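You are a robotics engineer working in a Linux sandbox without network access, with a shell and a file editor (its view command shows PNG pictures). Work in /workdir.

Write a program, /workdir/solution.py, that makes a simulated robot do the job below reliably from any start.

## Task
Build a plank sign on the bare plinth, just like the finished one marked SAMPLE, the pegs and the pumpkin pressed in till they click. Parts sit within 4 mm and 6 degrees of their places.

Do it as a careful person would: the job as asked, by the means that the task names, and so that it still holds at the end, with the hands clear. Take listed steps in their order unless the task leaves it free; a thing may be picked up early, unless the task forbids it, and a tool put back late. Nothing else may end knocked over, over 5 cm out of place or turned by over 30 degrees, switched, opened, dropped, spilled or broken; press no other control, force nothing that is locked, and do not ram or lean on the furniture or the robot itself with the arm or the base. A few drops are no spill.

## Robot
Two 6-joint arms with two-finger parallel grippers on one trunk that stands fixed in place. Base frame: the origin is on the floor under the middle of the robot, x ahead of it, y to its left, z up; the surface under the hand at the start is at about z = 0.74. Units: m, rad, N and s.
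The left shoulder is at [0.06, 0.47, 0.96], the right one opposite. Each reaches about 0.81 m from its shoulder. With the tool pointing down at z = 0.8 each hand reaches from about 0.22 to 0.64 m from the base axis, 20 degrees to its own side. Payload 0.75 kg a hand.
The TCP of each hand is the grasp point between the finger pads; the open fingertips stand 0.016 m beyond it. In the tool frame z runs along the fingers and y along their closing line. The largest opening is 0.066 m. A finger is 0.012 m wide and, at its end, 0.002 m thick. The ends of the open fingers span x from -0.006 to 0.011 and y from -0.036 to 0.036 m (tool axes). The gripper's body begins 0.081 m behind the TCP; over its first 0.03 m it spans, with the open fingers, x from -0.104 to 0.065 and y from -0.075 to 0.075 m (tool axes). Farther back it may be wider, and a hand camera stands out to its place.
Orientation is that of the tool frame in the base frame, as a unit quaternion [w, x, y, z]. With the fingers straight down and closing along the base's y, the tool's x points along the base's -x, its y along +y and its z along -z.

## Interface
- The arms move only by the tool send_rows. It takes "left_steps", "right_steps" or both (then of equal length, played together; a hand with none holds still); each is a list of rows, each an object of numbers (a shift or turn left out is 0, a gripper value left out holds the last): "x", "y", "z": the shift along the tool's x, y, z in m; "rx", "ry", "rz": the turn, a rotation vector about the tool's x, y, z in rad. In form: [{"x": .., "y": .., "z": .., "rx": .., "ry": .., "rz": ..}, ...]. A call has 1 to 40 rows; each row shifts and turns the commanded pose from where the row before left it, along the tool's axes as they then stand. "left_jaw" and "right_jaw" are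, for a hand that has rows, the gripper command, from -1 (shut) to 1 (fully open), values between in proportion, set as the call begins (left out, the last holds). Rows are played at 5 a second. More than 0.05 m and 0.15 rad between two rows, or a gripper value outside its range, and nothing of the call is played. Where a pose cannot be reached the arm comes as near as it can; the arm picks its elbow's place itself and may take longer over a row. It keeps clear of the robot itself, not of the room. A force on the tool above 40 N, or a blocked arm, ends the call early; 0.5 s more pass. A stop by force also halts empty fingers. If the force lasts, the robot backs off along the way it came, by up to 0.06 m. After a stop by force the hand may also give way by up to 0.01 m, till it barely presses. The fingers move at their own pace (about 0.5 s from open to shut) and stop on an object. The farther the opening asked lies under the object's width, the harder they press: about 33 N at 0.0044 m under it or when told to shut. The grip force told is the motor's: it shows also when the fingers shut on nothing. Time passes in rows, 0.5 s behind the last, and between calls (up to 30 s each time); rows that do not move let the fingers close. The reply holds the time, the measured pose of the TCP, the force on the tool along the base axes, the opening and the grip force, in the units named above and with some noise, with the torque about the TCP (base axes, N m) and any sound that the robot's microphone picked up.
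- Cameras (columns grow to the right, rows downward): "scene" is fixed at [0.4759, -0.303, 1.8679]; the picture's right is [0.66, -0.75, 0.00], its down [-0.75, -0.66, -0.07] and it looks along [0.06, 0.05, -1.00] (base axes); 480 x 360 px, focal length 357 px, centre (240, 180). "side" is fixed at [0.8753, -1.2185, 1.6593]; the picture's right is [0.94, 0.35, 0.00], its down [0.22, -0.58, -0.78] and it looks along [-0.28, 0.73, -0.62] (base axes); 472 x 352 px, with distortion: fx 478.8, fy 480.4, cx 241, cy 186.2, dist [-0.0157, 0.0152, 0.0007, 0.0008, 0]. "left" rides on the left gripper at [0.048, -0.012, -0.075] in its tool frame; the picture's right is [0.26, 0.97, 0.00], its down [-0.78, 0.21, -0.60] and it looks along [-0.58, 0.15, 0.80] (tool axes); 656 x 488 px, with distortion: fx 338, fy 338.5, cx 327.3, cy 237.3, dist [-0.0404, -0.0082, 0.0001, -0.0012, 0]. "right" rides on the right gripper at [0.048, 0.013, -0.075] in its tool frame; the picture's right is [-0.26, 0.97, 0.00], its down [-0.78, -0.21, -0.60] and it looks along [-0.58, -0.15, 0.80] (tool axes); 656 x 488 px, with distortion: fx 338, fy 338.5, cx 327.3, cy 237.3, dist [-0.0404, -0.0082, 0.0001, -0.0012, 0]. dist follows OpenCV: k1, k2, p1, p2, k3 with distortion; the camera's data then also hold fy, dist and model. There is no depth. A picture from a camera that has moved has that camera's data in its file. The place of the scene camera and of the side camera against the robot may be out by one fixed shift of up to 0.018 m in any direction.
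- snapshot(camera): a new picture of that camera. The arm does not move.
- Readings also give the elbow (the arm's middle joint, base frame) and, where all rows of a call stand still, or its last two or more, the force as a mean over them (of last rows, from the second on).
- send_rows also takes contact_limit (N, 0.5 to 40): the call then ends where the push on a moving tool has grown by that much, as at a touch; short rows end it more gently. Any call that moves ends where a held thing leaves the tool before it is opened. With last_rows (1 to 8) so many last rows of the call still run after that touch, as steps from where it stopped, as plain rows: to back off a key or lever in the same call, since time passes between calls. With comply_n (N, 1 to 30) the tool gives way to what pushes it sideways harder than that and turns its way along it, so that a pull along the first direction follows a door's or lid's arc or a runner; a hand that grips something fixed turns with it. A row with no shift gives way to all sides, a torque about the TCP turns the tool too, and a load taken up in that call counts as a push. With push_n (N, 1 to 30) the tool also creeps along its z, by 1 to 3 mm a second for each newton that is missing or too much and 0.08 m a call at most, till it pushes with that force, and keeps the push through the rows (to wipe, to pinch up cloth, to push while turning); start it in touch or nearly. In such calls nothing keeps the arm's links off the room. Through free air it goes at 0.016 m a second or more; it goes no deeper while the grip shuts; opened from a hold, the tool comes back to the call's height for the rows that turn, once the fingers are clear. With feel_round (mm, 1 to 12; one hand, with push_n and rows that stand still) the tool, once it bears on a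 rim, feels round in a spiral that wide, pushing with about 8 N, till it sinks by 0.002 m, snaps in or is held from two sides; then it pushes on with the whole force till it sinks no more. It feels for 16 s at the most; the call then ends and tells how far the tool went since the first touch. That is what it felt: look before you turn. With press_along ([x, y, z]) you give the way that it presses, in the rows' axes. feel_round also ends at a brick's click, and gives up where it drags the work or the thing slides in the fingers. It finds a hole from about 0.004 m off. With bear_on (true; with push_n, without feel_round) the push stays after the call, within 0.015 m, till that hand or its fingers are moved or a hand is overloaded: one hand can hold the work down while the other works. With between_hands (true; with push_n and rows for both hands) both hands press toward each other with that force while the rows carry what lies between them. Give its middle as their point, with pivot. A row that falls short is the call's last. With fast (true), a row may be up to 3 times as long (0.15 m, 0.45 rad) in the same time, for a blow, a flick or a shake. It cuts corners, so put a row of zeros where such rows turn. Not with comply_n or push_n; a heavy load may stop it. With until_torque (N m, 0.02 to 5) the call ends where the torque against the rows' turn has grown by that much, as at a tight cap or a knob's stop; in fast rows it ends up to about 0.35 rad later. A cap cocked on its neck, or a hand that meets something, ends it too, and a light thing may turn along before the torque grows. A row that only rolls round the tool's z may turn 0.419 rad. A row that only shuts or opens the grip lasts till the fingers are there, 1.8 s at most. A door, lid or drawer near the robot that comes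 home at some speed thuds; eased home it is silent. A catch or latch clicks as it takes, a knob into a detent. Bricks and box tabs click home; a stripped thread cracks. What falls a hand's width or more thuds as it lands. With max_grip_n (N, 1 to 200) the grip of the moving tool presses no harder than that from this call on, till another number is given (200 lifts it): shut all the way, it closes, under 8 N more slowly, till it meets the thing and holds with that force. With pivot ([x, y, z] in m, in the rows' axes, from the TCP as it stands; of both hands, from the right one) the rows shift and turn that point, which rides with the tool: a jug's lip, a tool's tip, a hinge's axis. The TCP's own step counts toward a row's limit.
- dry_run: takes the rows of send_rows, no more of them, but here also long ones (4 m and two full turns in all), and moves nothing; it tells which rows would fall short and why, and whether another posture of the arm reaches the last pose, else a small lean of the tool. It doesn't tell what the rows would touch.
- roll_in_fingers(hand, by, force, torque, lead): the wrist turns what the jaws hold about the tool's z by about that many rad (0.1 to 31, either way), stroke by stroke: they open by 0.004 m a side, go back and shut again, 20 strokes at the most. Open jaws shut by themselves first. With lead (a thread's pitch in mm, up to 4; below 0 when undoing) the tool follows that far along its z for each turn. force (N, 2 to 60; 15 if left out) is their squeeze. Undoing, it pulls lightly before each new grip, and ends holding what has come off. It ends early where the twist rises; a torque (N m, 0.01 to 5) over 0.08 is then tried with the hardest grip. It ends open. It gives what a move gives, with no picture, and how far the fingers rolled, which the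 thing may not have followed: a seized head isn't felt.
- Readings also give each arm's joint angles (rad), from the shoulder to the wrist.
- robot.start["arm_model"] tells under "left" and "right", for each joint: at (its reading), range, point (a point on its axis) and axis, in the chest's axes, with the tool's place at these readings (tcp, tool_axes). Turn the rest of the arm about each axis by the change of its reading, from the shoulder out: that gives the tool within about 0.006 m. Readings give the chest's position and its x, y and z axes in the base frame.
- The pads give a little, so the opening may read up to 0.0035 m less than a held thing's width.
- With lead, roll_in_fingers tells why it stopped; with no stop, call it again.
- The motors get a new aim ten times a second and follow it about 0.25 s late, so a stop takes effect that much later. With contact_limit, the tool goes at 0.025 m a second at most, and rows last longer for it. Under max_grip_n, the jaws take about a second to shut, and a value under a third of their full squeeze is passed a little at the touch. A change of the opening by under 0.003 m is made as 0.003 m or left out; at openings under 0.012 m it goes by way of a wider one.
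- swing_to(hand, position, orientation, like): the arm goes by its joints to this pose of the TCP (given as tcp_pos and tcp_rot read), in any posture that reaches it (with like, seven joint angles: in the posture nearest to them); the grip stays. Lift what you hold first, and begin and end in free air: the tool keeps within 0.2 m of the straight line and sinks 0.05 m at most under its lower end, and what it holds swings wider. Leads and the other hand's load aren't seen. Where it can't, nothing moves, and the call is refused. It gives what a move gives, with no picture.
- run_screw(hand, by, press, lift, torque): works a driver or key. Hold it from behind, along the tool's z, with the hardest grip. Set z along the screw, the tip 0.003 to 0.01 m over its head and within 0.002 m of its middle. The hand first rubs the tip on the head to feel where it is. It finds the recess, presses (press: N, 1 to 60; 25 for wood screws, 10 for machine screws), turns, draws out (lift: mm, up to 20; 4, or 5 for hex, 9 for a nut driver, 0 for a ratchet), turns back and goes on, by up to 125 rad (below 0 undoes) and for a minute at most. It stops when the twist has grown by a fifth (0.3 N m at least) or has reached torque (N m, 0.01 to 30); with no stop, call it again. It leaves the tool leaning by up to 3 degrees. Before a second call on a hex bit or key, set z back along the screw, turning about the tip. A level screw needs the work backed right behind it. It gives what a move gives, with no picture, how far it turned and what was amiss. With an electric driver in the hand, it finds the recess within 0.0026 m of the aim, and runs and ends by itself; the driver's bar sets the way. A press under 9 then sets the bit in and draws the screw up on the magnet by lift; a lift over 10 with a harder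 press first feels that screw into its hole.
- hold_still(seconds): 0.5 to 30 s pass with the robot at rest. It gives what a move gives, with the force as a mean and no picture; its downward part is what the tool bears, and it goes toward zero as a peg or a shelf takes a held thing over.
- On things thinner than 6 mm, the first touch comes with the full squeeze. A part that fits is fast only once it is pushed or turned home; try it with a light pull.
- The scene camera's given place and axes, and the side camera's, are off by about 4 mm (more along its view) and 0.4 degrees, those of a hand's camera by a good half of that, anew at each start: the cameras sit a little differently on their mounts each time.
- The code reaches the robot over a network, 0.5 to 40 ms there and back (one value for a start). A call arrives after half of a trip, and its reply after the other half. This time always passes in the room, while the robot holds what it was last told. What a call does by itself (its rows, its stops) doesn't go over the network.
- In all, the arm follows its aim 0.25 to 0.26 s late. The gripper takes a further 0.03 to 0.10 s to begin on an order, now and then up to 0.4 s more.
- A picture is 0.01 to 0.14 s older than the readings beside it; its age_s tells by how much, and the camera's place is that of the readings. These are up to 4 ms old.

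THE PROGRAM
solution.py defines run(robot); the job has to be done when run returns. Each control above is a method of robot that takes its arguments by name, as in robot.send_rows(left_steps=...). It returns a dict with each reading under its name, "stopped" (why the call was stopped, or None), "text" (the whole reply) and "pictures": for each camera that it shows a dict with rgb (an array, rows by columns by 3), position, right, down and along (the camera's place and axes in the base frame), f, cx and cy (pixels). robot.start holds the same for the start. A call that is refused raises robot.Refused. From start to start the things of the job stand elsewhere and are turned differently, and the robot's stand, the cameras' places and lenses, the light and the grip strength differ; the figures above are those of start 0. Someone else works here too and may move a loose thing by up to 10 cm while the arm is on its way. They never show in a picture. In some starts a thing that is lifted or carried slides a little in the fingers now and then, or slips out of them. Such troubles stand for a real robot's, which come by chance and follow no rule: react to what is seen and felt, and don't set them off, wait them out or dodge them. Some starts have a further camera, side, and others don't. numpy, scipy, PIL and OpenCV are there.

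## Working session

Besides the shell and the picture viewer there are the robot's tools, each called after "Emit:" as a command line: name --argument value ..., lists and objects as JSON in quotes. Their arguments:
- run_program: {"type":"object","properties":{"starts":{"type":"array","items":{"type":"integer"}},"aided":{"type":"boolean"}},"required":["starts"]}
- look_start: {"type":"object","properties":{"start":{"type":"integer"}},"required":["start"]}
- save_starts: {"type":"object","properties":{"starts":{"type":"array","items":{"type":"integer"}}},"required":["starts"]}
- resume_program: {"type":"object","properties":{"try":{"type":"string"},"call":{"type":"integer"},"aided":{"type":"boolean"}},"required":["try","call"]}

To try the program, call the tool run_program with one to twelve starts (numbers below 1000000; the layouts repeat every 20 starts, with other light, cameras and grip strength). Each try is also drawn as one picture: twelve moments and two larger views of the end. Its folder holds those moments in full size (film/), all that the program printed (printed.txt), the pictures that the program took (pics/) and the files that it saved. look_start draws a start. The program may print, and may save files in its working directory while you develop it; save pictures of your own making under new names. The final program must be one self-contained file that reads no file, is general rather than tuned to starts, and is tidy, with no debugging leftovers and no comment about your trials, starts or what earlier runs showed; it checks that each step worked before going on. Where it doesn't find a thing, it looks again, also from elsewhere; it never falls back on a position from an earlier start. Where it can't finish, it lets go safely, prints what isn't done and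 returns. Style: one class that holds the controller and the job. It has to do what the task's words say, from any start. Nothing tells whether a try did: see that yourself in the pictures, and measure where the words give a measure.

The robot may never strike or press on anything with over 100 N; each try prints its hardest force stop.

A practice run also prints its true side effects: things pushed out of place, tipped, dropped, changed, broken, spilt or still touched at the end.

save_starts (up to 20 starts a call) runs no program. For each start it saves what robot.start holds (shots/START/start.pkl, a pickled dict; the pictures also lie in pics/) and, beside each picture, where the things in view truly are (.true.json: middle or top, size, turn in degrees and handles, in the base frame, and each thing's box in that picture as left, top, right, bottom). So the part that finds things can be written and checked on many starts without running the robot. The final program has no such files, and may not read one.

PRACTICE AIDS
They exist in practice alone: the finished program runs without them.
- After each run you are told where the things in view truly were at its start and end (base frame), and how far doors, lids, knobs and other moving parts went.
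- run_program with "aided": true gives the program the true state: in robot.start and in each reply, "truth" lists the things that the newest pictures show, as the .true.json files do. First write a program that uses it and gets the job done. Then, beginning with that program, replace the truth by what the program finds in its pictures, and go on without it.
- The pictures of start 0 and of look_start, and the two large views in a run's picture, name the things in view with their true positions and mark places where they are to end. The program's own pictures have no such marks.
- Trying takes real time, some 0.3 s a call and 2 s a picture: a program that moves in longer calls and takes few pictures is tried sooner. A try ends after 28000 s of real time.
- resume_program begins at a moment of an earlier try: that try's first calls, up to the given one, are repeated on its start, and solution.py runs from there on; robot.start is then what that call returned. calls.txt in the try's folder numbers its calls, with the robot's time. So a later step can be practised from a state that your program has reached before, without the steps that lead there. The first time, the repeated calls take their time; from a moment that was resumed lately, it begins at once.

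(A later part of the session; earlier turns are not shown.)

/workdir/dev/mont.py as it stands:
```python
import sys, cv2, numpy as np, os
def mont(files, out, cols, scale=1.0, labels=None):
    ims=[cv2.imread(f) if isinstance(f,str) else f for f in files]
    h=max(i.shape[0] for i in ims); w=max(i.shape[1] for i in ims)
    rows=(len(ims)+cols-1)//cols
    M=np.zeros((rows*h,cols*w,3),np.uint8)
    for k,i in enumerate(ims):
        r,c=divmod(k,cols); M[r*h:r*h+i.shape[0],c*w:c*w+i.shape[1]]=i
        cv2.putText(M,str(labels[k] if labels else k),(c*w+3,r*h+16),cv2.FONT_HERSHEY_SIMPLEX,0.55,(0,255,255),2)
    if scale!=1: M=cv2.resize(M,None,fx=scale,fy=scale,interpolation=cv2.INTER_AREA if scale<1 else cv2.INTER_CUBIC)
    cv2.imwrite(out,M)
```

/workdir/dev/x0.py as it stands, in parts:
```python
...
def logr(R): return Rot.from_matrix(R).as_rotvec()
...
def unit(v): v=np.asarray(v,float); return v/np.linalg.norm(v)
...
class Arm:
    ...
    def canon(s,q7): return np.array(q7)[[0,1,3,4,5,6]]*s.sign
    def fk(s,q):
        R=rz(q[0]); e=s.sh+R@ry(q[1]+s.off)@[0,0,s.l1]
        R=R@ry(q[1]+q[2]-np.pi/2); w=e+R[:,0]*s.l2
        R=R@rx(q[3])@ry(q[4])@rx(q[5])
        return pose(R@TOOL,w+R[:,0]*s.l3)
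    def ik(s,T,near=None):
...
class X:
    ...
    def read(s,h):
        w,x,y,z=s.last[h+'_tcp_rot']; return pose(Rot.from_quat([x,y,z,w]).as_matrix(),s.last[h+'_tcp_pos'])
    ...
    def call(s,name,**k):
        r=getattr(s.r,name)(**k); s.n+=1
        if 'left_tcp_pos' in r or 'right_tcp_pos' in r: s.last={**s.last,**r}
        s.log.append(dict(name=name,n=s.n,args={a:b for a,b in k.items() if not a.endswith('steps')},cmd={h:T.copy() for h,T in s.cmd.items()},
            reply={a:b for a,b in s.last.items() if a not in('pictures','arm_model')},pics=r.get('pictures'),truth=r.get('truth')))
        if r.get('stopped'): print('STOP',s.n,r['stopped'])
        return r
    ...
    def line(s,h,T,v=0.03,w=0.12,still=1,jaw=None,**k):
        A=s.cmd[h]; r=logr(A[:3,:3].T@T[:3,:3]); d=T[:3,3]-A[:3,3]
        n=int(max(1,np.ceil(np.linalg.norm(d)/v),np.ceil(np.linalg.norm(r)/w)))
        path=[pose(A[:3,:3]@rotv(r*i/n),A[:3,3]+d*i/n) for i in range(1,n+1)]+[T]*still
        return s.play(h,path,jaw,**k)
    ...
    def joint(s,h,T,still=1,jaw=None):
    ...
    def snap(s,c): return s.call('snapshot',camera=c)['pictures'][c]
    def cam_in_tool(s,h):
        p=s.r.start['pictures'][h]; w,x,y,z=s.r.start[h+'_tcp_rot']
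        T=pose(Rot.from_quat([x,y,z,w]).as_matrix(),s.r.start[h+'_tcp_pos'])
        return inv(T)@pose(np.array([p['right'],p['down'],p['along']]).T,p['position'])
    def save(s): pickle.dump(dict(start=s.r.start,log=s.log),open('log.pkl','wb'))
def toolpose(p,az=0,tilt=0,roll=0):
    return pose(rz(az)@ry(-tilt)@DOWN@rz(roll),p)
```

View /workdir/dev/a.png

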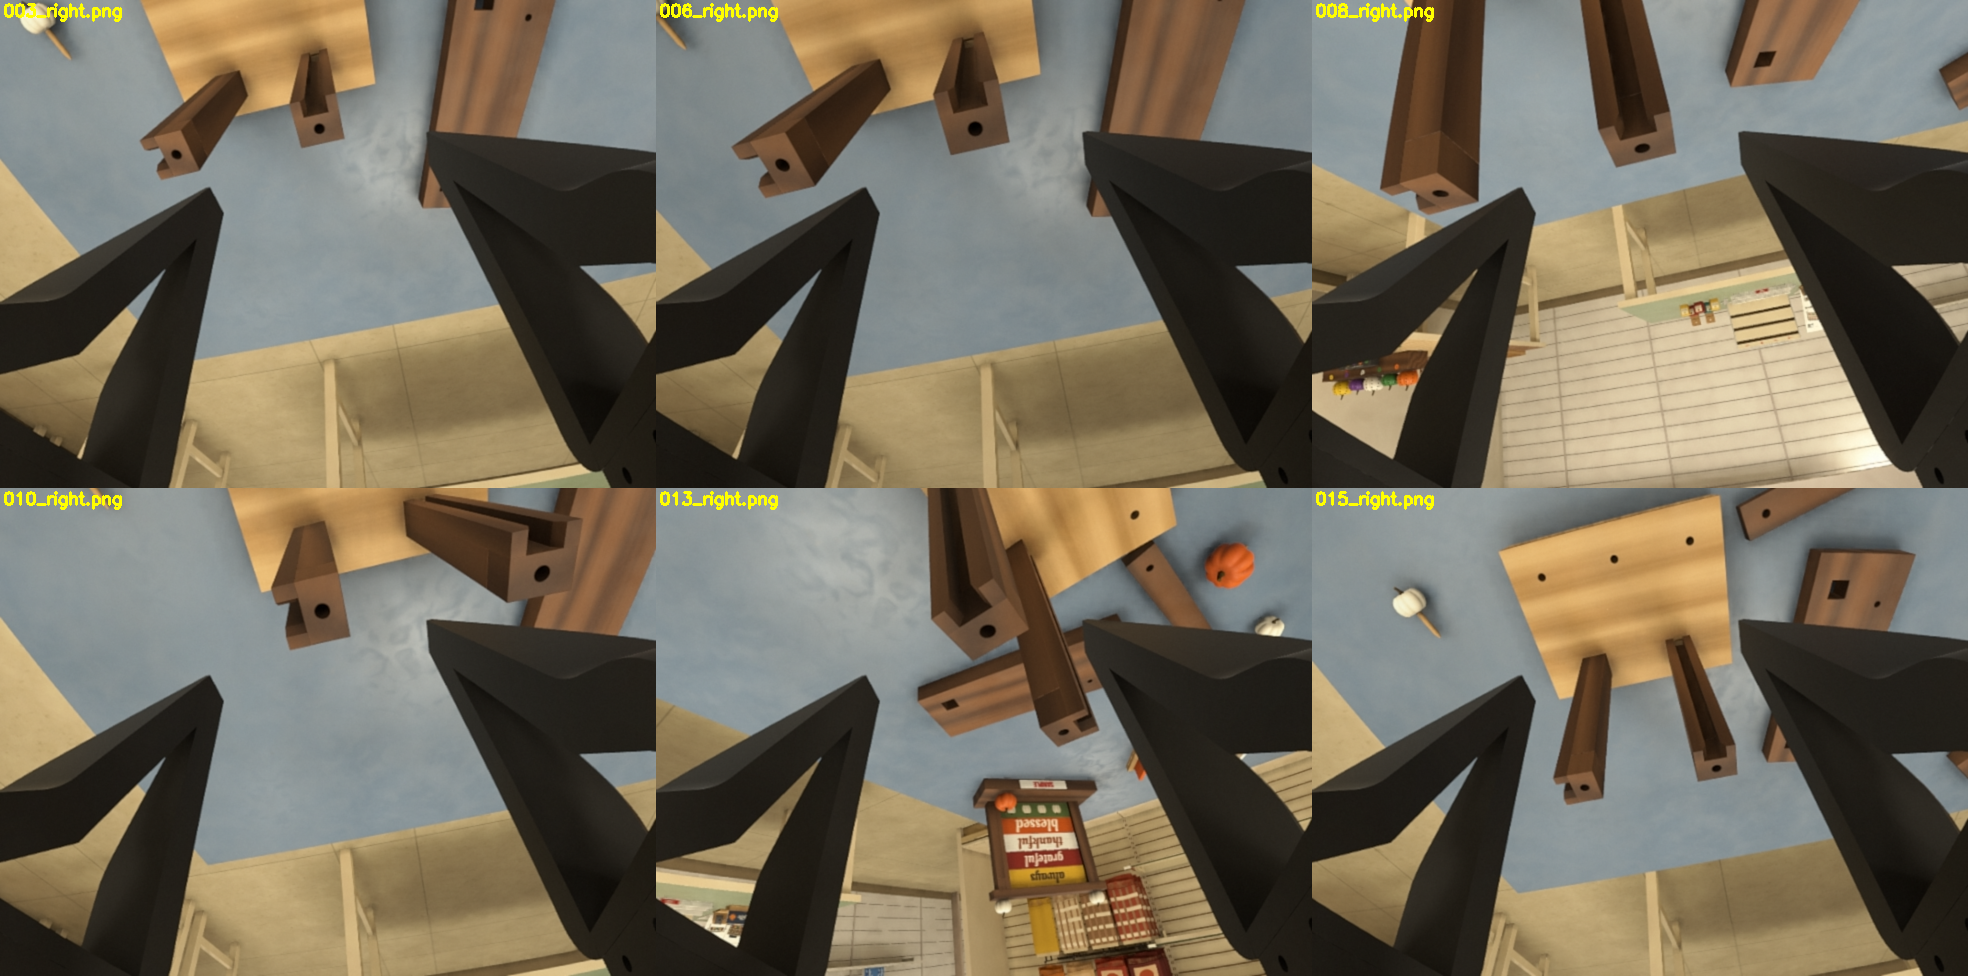

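View /workdir/dev/b.png

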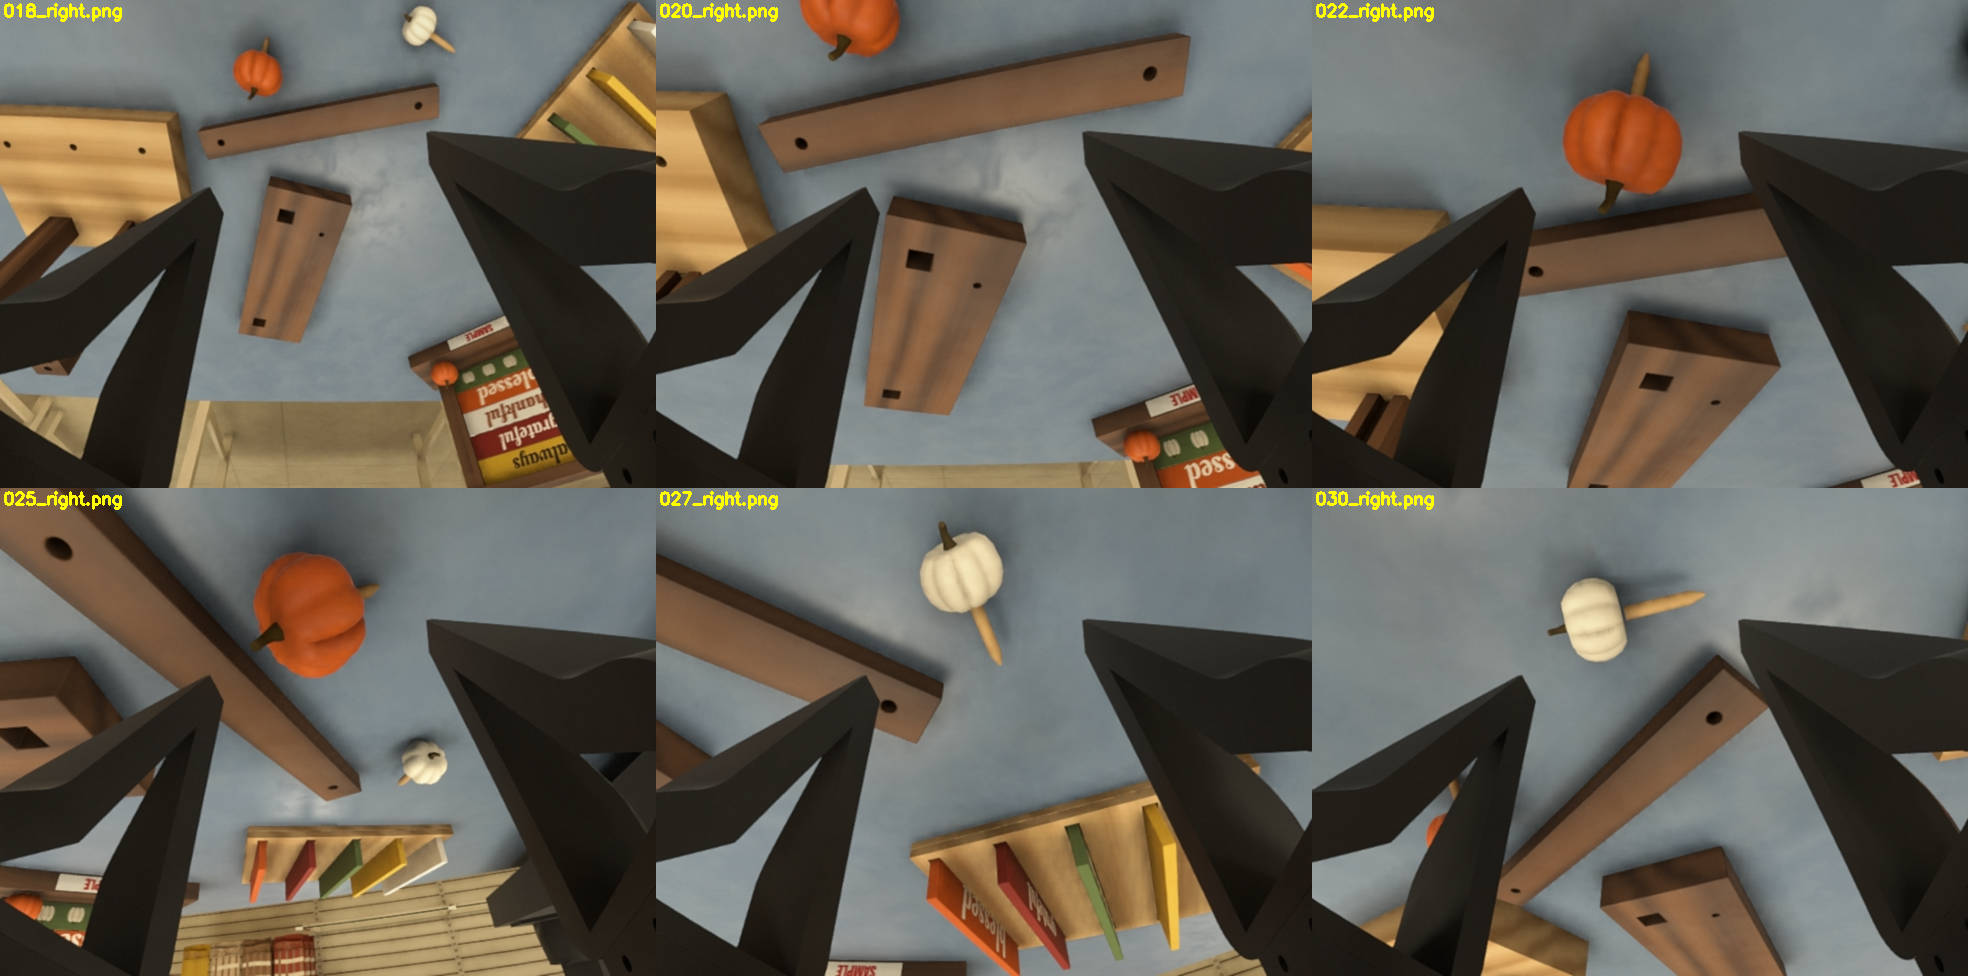

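View /workdir/dev/c.png

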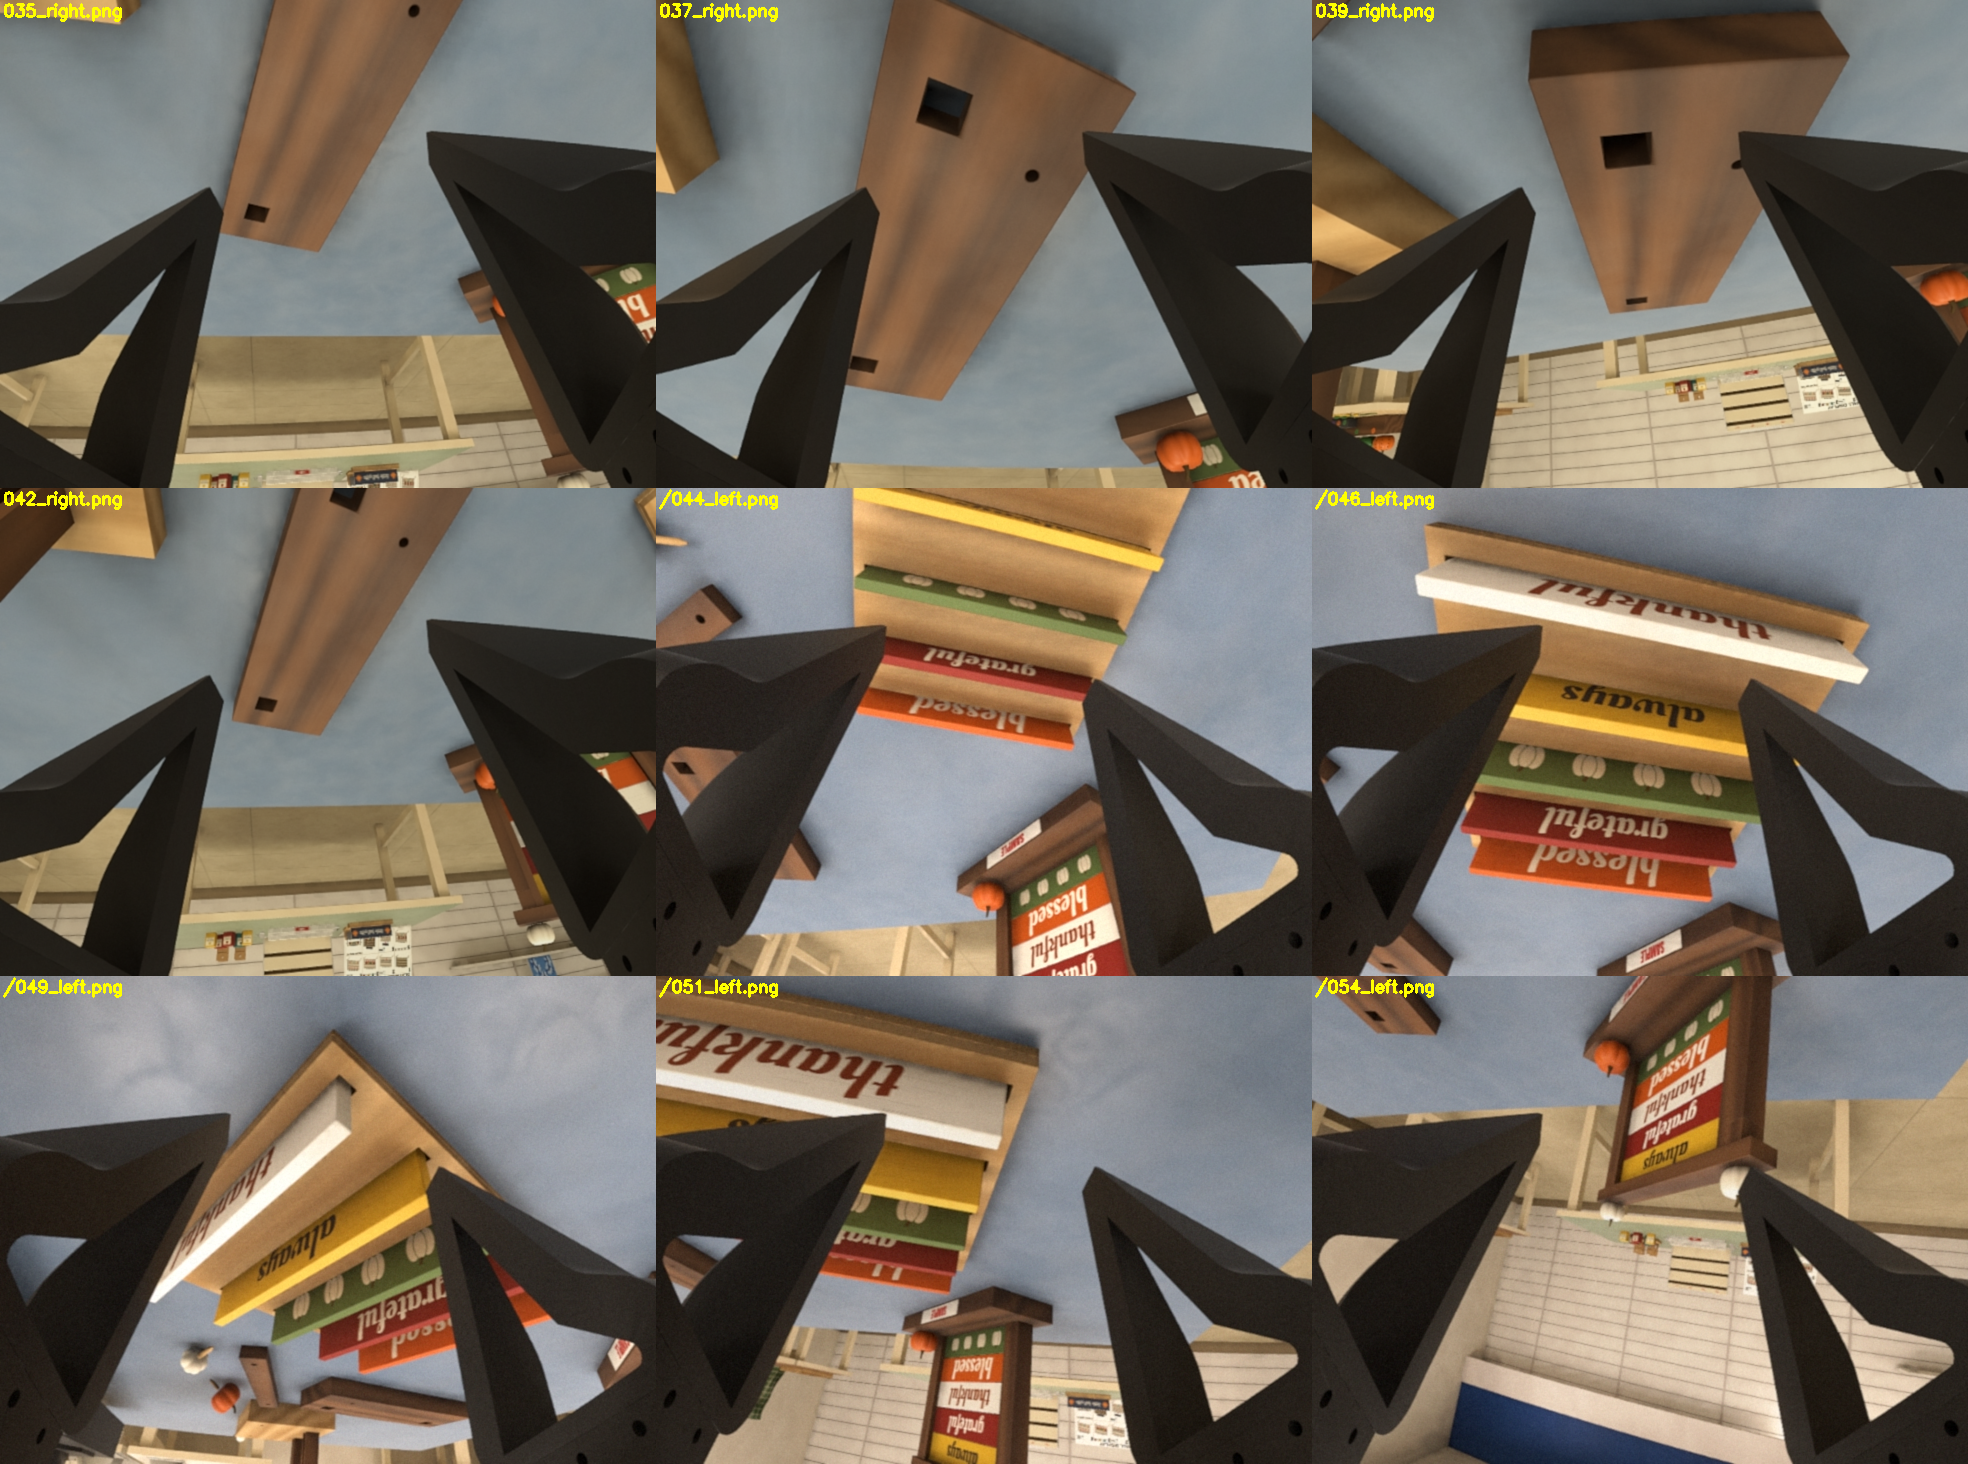

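```bash
cd /workdir; cat > dev/e2.py <<'E'
def run(robot):
    x=X(robot); np.set_printoptions(precision=4,suppress=True,linewidth=200)
    def rep(tag,h='right'):
        l=x.last; print(tag,x.read(h)[:3,3],'cmd',x.cmd[h][:3,3],'F',l[h+'_force'],'w',l[h+'_width'],l[h+'_gripper_force'])
    try:
        R='right'; L='left'
        x.joint(L,toolpose((0.3,0.35,1.05),-0.5))
        x.joint(R,toolpose((0.52,-0.30,1.05),0.3),jaw=-1)
        x.line(R,toolpose((0.52,-0.30,0.85),0.3)); x.snap(R)
        x.line(R,toolpose((0.525,-0.315,0.775),0.3),v=0.01); x.snap(R); rep('down')
        for y in (-0.28,-0.24,-0.2,-0.16,-0.13):
            x.line(R,toolpose((0.545,y,0.772),0.3),v=0.01); rep('push')
        x.snap(R)
        x.line(R,toolpose((0.52,-0.15,0.85),0.3))
        x.line(R,toolpose((0.48,-0.2,1.02),0.3),jaw=1)
        a=np.radians(-2)
        x.joint(R,toolpose((0.547,-0.42,1.0),a)); x.snap(R)
        x.line(R,toolpose((0.547,-0.42,0.94),a),v=0.01); x.snap(R); rep('at')
        x.line(R,toolpose((0.547,-0.42,0.94),a),jaw=-1,still=4); x.snap(R); rep('grip')
        x.line(R,toolpose((0.547,-0.42,1.0),a),v=0.01); x.snap(R); rep('lift')
        x.joint(R,toolpose((0.36,-0.1,1.05),0.8)); x.snap(R); rep('show')
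        x.joint(L,toolpose((0.3,0.1,0.9),-1.3,0.5)); x.snap(L)
        x.joint(L,toolpose((0.33,0.0,0.87),-1.3,0.5)); x.snap(L)
        x.joint(R,toolpose((0.36,-0.1,1.05),2.0)); x.snap(R); x.snap(L)
        x.joint(R,toolpose((0.36,-0.1,1.05),-1.2)); x.snap(R); x.snap(L)
        x.joint(L,toolpose((0.3,0.35,1.05),-0.5))
        x.joint(R,toolpose((0.45,-0.44,1.05),0)); x.snap(R)
        r=x.line(R,toolpose((0.48,-0.44,0.94),0),v=0.01,contact_limit=8); rep('touch'); print(r['text'])
        for i in range(2):
            r=x.call('send_rows',right_steps=[{}]*3); rep('after')
        r=x.call('send_rows',right_steps=[{'z':-0.01}]*3); rep('up 3cm')
        x.snap('scene'); x.snap('side')
    finally: x.save()
E
cat dev/x0.py dev/e2.py > solution.py
```

```text
(no output)
```

Emit:
run_program --starts '[0]' --aided true

```text
start 0: the program ran to its end; ended at 57 s after 43 calls; force stops 0; side effects: ps post is still touched; picture: runs/005_start0/film.png
truly, at the start (base frame, m): bare sign plinth middle [0.633, -0.251, 0.753], turned 167.0 degrees; grooved post middle [0.547, -0.42, 0.856], turned 178.0 degrees; grooved post middle [0.544, -0.51, 0.856], turned -92.0 degrees; green plank middle [0.445, 0.119, 0.764], turned -116.0 degrees; orange plank middle [0.538, 0.073, 0.764], turned -116.0 degrees; white plank middle [0.352, 0.165, 0.764], turned -116.0 degrees; red plank middle [0.492, 0.096, 0.764], turned -116.0 degrees; yellow plank middle [0.398, 0.142, 0.764], turned -116.0 degrees; sign cap rail middle [0.423, -0.215, 0.748], turned 103.0 degrees; cream pumpkin peg middle [0.335, -0.114, 0.754], turned 62.0 degrees; cream pumpkin peg middle [0.445, -0.678, 0.754], turned -60.0 degrees; orange wooden pumpkin middle [0.371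, -0.27, 0.758], turned -170.0 degrees; plank rack middle [0.445, 0.119, 0.746], turned -116.0 degrees; post and peg rack middle [0.496, -0.464, 0.758], turned -92.0 degrees
truly, at the end (base frame, m): bare sign plinth middle [0.658, -0.177, 0.753], turned 132.0 degrees; grooved post middle [0.478, -0.436, 0.897], turned -180.0 degrees; grooved post middle [0.544, -0.51, 0.856], turned -92.0 degrees; green plank middle [0.445, 0.119, 0.764], turned -116.0 degrees; orange plank middle [0.538, 0.073, 0.764], turned -116.0 degrees; white plank middle [0.352, 0.165, 0.764], turned -116.0 degrees; red plank middle [0.492, 0.096, 0.764], turned -116.0 degrees; yellow plank middle [0.398, 0.142, 0.764], turned -116.0 degrees; sign cap rail middle [0.423, -0.215, 0.748], turned 103.0 degrees; cream pumpkin peg middle [0.335, -0.114, 0.754], turned 62.0 degrees; cream pumpkin peg middle [0.445, -0.678, 0.754], turned -60.0 degrees; orange wooden pumpkin middle [0.371, -0.27, 0.758], turned -170.0 degrees; post and peg rack middle [0.496, -0.464, 0.758], turned -92.0 degrees; plank rack middle [0.445, 0.119, 0.746], turned -116.0 degrees
down [ 0.5261 -0.3131  0.7805] cmd [ 0.525 -0.315  0.775] F [1.7, 1.1, 4.3] w 0.0 25.9
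push [ 0.5436 -0.2839  0.7748] cmd [ 0.545 -0.28   0.772] F [-21.7, -9.3, 5.6] w 0.0 25.3
push [ 0.5495 -0.251   0.7781] cmd [ 0.545 -0.24   0.772] F [-17.1, -14.8, 8.5] w 0.0 25.8
push [ 0.5527 -0.2113  0.7786] cmd [ 0.545 -0.2    0.772] F [-16.6, -15.7, 7.5] w 0.0 25.9
push [ 0.5507 -0.17    0.7786] cmd [ 0.545 -0.16   0.772] F [-20.9, -18.3, 5.6] w 0.0 26.1
push [ 0.5526 -0.1379  0.7782] cmd [ 0.545 -0.13   0.772] F [-23.7, -22.0, 8.1] w 0.0 26.1
at [ 0.5459 -0.4184  0.9327] cmd [ 0.547 -0.42   0.94 ] F [11.3, 1.4, 2.5] w 0.066 0.1
grip [ 0.5461 -0.4187  0.9323] cmd [ 0.547 -0.42   0.94 ] F [13.9, 1.0, 6.0] w 0.0255 32.6
lift [ 0.5462 -0.4188  0.9774] cmd [ 0.547 -0.42   1.   ] F [-1.4, -0.4, -8.7] w 0.0255 33.0
show [ 0.3638 -0.0989  1.0336] cmd [ 0.36 -0.1   1.05] F [2.5, 2.6, -5.0] w 0.0255 32.7
STOP 38 stopped in row 12 (right hand): the force on the tool changed by as much as was asked; the commanded pose now lies on the row's line, as far along as the tool got
touch [ 0.4794 -0.4383  0.9571] cmd [ 0.48 -0.44  0.94] F [-1.0, 1.1, 0.4] w 0.0253 33.1
time_s: 53.4
left_tcp_pos: [0.3015, 0.3473, 1.0452]
left_tcp_rot: [-0.006, 0.249, 0.969, -0.005]
left_force: [-1.4, 2.1, -0.9]
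left_wrist_torque: [-0.17, -0.11, 0.01]
left_width: 0.066
left_gripper_force: 0.0
left_joint angles: [0.461, -0.283, 0.0, 1.92, 0.012, 1.515, -0.044]
left_elbow: [0.0361, 0.4822, 1.2649]
right_tcp_pos: [0.4794, -0.4383, 0.9571]
right_tcp_rot: [0.007, -0.001, 1.0, 0.003]
right_force: [-1.0, 1.1, 0.4]
right_wrist_torque: [-0.07, -0.6, -0.01]
right_width: 0.0253
right_gripper_force: 33.1
right_joint angles: [0.073, 0.239, 0.0, 1.604, 0.007, 1.285, 0.068]
right_elbow: [0.189, -0.4608, 1.237]
right joints allow a turn about the tool's z of: [2.967, -3.142]
chest position: [-0.0002, 0.0, 0.9599]
chest axes: [[1.0, 0.0, 0.0001], [0.0, 1.0, -0.0001], [-0.0001, 0.0001, 1.0]]
stopped in row 12 (right hand): the force on the tool changed by as much as was asked; the commanded pose now lies on the row's line, as far along as the tool got
after [ 0.4793 -0.4383  0.9572] cmd [ 0.48 -0.44  0.94] F [-0.1, 0.4, -1.4] w 0.0253 33.8
after [ 0.4791 -0.4384  0.9572] cmd [ 0.48 -0.44  0.94] F [-0.3, 0.5, -0.9] w 0.0253 32.7
up 3cm [ 0.4773 -0.4384  0.976 ] cmd [ 0.48 -0.44  0.94] F [-2.8, -0.4, -8.3] w 0.0253 32.9
```

```bash
cd /workdir; python3 - <<'E'
import sys,glob; sys.path.insert(0,'dev')
from mont import *
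f=[x for x in sorted(glob.glob('runs/005_start0/pics/*.png')) if '/000' not in x]
print([x[-13:] for x in f])
g=[f[i] for i in (1,4,5,7,9,11)]
mont(g,'dev/a.png',3,labels=[x[-13:] for x in g])
print(cv2.imread('runs/005_start0/film.png').shape)
E
```

```text
['005_right.png', '007_right.png', '014_right.png', '019_right.png', '022_right.png', '024_right.png', '026_right.png', '029_right.png', '/031_left.png', '/033_left.png', '036_right.png', '/037_left.png', '040_right.png', '/041_left.png', '045_right.png', '051_scene.png', '/052_side.png']
(1000, 1280, 3)
```

View /workdir/dev/a.png

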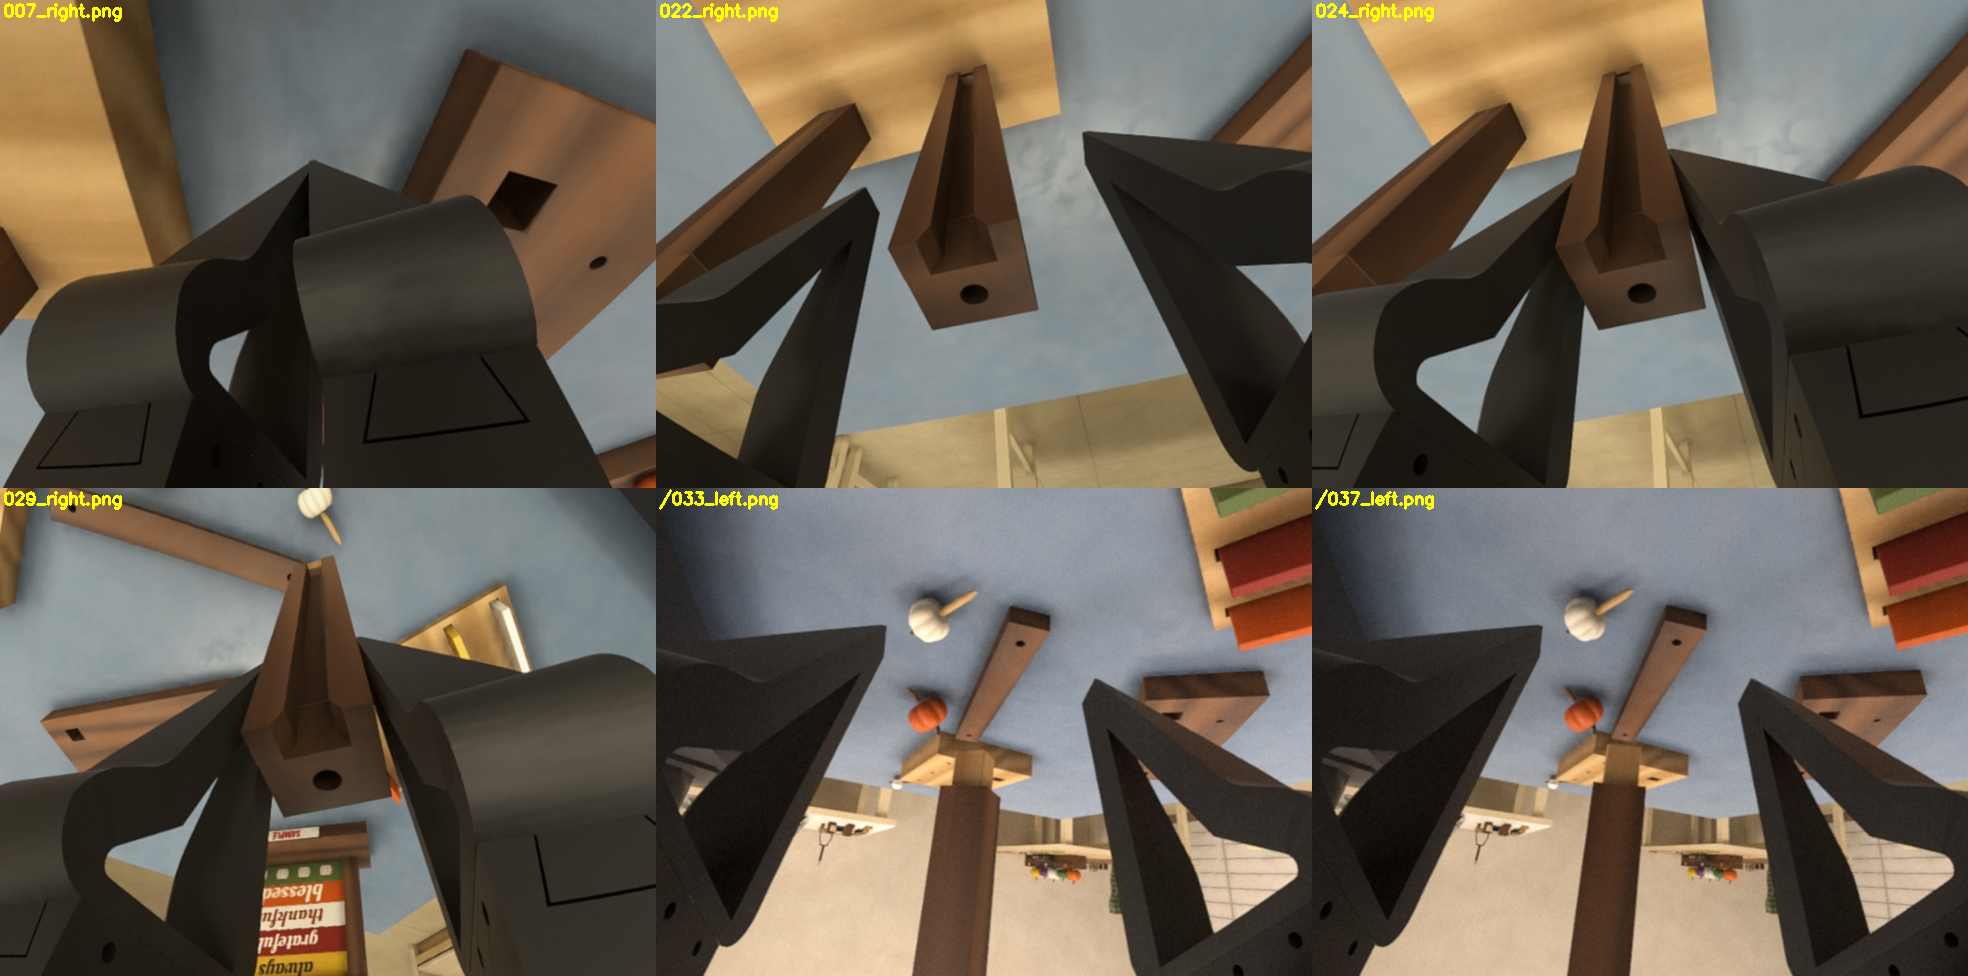

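View /workdir/runs/005_start0/film.png

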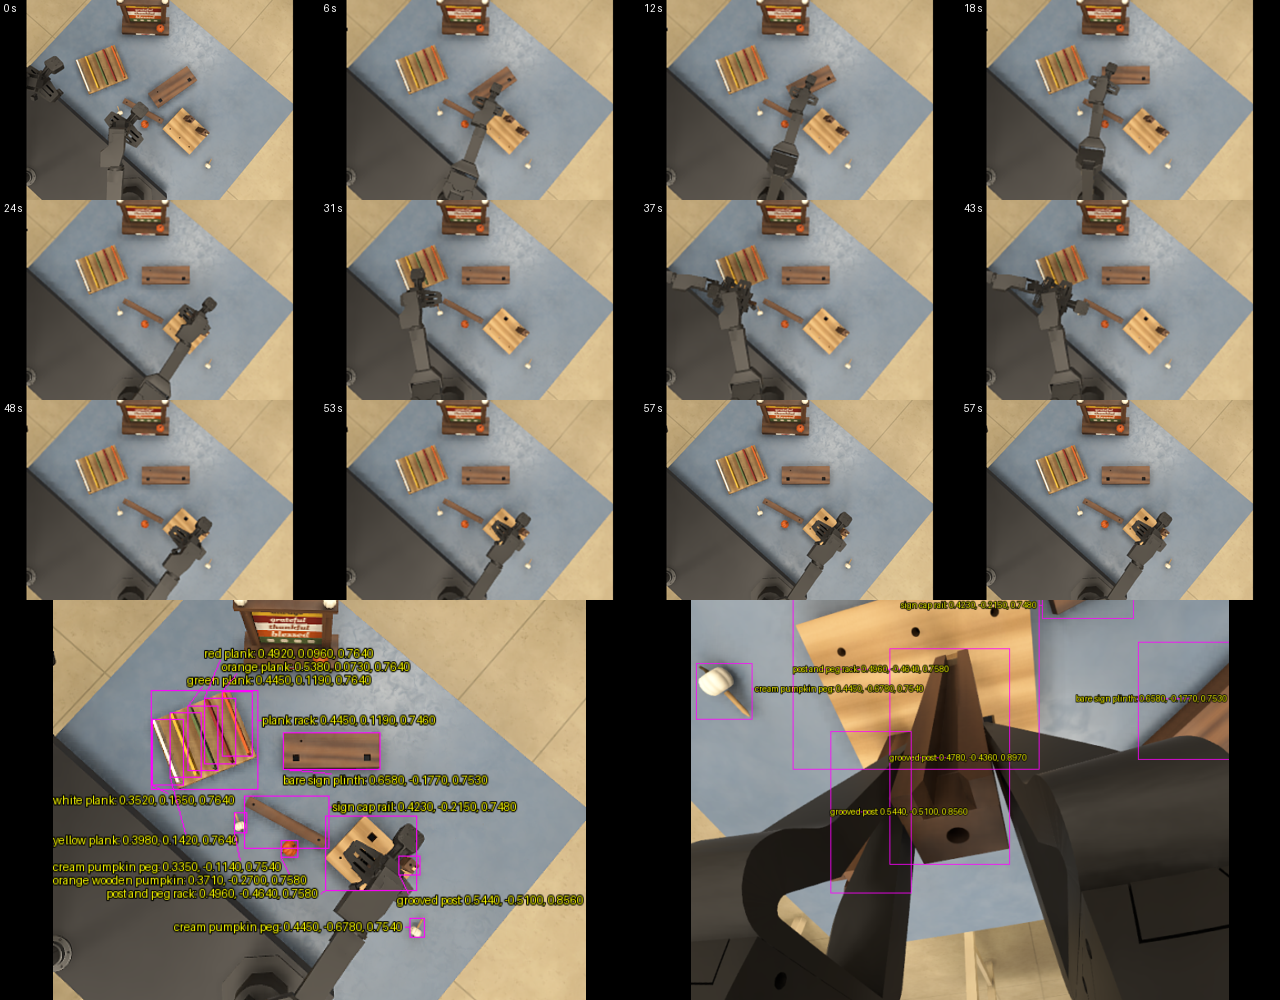

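```bash
cd /workdir
cat > dev/an1.py <<'E'
import sys,pickle; sys.path.insert(0,'dev')
from x0 import *
np.set_printoptions(precision=3,suppress=True,linewidth=200)
def jac(a,q):
    T=a.fk(q); J=np.zeros((6,6))
    for i in range(6):
        d=np.zeros(6); d[i]=1e-5; U=a.fk(q+d)
        J[:3,i]=(U[:3,3]-T[:3,3])/1e-5; J[3:,i]=logr(U[:3,:3]@T[:3,:3].T)/1e-5
    return J
if __name__=='__main__':
  for run in sys.argv[1:]:
    D=pickle.load(open(f'runs/{run}/log.pkl','rb')); st=D['start']
    arm={h:Arm(st['arm_model'][h],np.array(st['chest position'])) for h in('left','right')}
    prev=None; h='right'; a=arm[h]
    for e in D['log']:
        if e['name']!='send_rows': continue
        qc=a.ik(e['cmd'][h]); q=a.canon(e['reply'][h+'_joint angles'])
        if prev is not None and np.abs(qc-pc).max()>1e-6:
            tau=jac(a,q).T@np.r_[e['reply'][h+'_force'],e['reply'][h+'_wrist_torque']]
            print(e['n'],''.join('+' if d>0.002 else '-' if d<-0.002 else '0' for d in q-prev),'err(mrad)',np.round((qc-q)*1000).astype(int),'tau',np.round(tau,2))
        prev=q; pc=qc
E
python3 dev/an1.py 004_start0 005_start0
```

```text
2 -+-++- err(mrad) [ 3 -7 11 -3 -8 -1] tau [0.31 2.68 5.74 0.01 3.93 0.06]
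4 -++0-- err(mrad) [  2   0  13  -3 -12   0] tau [-0.05 -2.44 -2.14 -0.05 -0.38  0.01]
6 +-+--+ err(mrad) [  6 -27   4 -13  -4  12] tau [-0.51  0.07 -4.27 -0.17 -2.32  0.08]
8 -+-++- err(mrad) [  0   5 -12  -7   8  -4] tau [0.31 2.25 5.58 0.02 3.64 0.02]
10 --++-- err(mrad) [ -1 -37   7  -5  -2  -3] tau [-0.4  -0.49 -4.93  0.48 -3.7   0.04]
12 +-+-++ err(mrad) [  7 -25   6 -12   1  11] tau [-0.03 -0.41 -4.78  0.09 -3.57 -0.02]
14 +++--+ err(mrad) [-7 10 -4  2 -5 -9] tau [-0.2   0.1   2.03 -0.14  1.74 -0.02]
16 -++0-- err(mrad) [ -3   7  18   2 -12  -5] tau [ 0.59 -2.27 -2.19  0.13 -0.27 -0.02]
18 --+0-- err(mrad) [ -6 -25  10   0  -4  -6] tau [ 0.27  0.28 -3.87 -0.   -2.21 -0.04]
20 --++-- err(mrad) [ -7 -22  12  11  -7 -10] tau [-0.19  0.74 -3.08  0.24 -1.82 -0.05]
22 ++--++ err(mrad) [ 3  9 -6  0  3  7] tau [-0.42  1.23  4.65 -0.07  2.47  0.02]
24 -++--+ err(mrad) [ -1 -11  14   5  -5  -6] tau [-0.28 -0.08 -0.81 -0.02 -0.73  0.01]
26 +--0+- err(mrad) [  4 -30  -7   5   5   0] tau [-0.03  2.59  2.13  0.13 -0.04  0.06]
28 -+-+-- err(mrad) [ -2   5 -10  -3  -1   1] tau [0.42 1.91 5.68 0.08 3.9  0.02]
30 +++-++ err(mrad) [-4 18 -6 -2  3  1] tau [-0.11 -2.55 -2.21  0.03 -0.7  -0.02]
32 +-+--+ err(mrad) [  5 -33  19 -30 -13  31] tau [ 0.21  0.64 -3.78 -0.31 -1.89  0.04]
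34 ---++- err(mrad) [ -2 -33  -7  -4   5   4] tau [ 0.61  4.12  2.69  0.12  0.13 -0.02]
2 -+-++- err(mrad) [  1 -12  14  -3  -7  -2] tau [0.33 0.86 2.89 0.19 2.48 0.03]
3 0++0-- err(mrad) [  1  10   8  -3 -11   0] tau [ 0.09 -2.81 -2.55  0.13 -0.48  0.06]
5 -++0-- err(mrad) [-3  9  3 -3 -6 -1] tau [ 0.18 -2.1  -1.43  0.13 -0.03  0.06]
7 ++--++ err(mrad) [  6   9 -10   0  -7   5] tau [-0.45  1.11  6.4  -0.07  4.35 -0.01]
8 ++--++ err(mrad) [17 15 -7 12 -4  0] tau [-3.46 -0.82  4.7  -1.22  4.12 -0.03]
9 ++-0++ err(mrad) [ 19   8   6  14 -11   0] tau [-3.38 -0.48  4.45 -1.2   4.09 -0.05]
10 ++-0++ err(mrad) [16 15 -8 12 -4  2] tau [-2.69  1.43  5.91 -0.91  5.15 -0.02]
11 ++-0++ err(mrad) [ 14  -3  26  10 -23   2] tau [-2.96  0.75  5.35 -1.    6.13  0.  ]
13 +-++-0 err(mrad) [ -1 -47  18   5  -5  -1] tau [-0.35 -2.25 -6.64 -0.22 -5.6  -0.03]
14 --+++- err(mrad) [ -3 -40  -1  -2   3  -5] tau [0.23 3.61 2.55 0.04 0.17 0.04]
15 --++-- err(mrad) [ -1 -42  18  -7 -13   1] tau [-0.13 -1.16 -5.5  -0.12 -4.05  0.01]
17 0-+0-- err(mrad) [ -1 -17   1  -7  -3   3] tau [ 0.07 -1.15 -3.3  -0.01 -1.87  0.03]
21 00-0+0 err(mrad) [ -1 -37 -17  -7  10   3] tau [-0.11  3.89  2.5  -0.07 -0.13 -0.01]
23 +---+- err(mrad) [  2 -39   6   5  -5  -4] tau [-0.16  2.49  0.68 -0.04 -0.93  0.02]
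29 +-000- err(mrad) [ -1 -35   8   5  -6  -4] tau [-0.09  0.47 -1.67 -0.02 -1.91  0.02]
32 +-+00+ err(mrad) [ -5 -32   6   5  -5   2] tau [-0.09  1.81  0.09 -0.1  -1.18 -0.02]
36 --++-- err(mrad) [ -2 -30   7  -5  -6   0] tau [ 0.3  -0.16 -4.26  0.05 -2.7  -0.01]
38 -++0-- err(mrad) [ -1  25  21  -7 -33   4] tau [ 0.48 -0.76 -0.45  0.12 -0.41  0.  ]
```

```bash
cd /workdir; cat > dev/e3.py <<'E'
def run(robot):
    x=X(robot); np.set_printoptions(precision=4,suppress=True,linewidth=200)
    rng=np.random.default_rng(1)
    tr={}
    for t in robot.start['truth']: tr.setdefault(t['name'],np.array(t['centre']))
    def aim(h,target,dist,az,tilt,roll=0,row=120):
        C=x.cam_in_tool(h); T=toolpose((0,0,0),az,tilt,roll); W=T@C
        ray=unit(W[:3,:3]@[0,(row-237)/338,1])
        T[:3,3]=np.array(target)-ray*dist-W[:3,3]
        return T
    try:
        R='right'; L='left'
        park={L:toolpose((0.2,0.65,1.1),0.9),R:toolpose((0.2,-0.65,1.1),-0.9)}
        for h in (L,R): x.joint(h,park[h])
        x.snap('scene')
        for h,targets in ((R,[tr['bare sign plinth'],tr['post and peg rack'],tr['sign cap rail']]),(L,[tr['plank rack'],tr['bare sign plinth'],tr['sign cap rail']])):
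            a=x.arm[h]; n=0
            while n<26:
                t=targets[rng.integers(3)]; rad=np.arctan2(t[1]-a.sh[1],t[0]-a.sh[0])
                T=aim(h,t,rng.uniform(.2,.42),rad+rng.uniform(-1,1),rng.uniform(-0.2,.45),rng.choice([0,0,1])*rng.uniform(-2.2,2.2),row=rng.uniform(100,200))
                q=a.ik(T)
                if q is None or q[2]<0.5 or q[4]>2.0 or abs(q[5])>2.8 or q[4]<0.4 or T[2,3]<(1.0 if h==R else 0.87) or T[0,3]<0.22 or T[0,3]>0.6 or abs(q[3])>1.2: continue
                n+=1
                x.joint(h,T,still=2); x.snap(h)
                if n%5==0:
                    for sg in (1,-1):
                        x.joint(h,q+sg*np.array([.06,-.06,.06,.08,.08,.08]),still=0); x.joint(h,q,still=2); x.snap(h)
            x.joint(h,park[h])
        p=np.array([0.36,-0.12,1.02])
        x.joint(L,aim(L,p+[0,0,.06],0.3,-1.1,0.93,row=237))
        for az,jaw in ((-1.1,1),(-1.1+np.pi/2,1),(-1.1+np.pi,1),(-1.1+np.pi,-1),(-1.1+np.pi/2,-1)):
            x.joint(R,toolpose(p,az),jaw=jaw,still=4); x.snap(L)
        x.snap(R)
        for jaw in (-0.75,-0.5,-0.2,0.2,0.6):
            x.line(R,x.cmd[R],jaw=jaw,still=4); x.snap(R)
    finally: x.save()
E
cat dev/x0.py dev/e3.py > solution.py
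```

```text
(no output)
```

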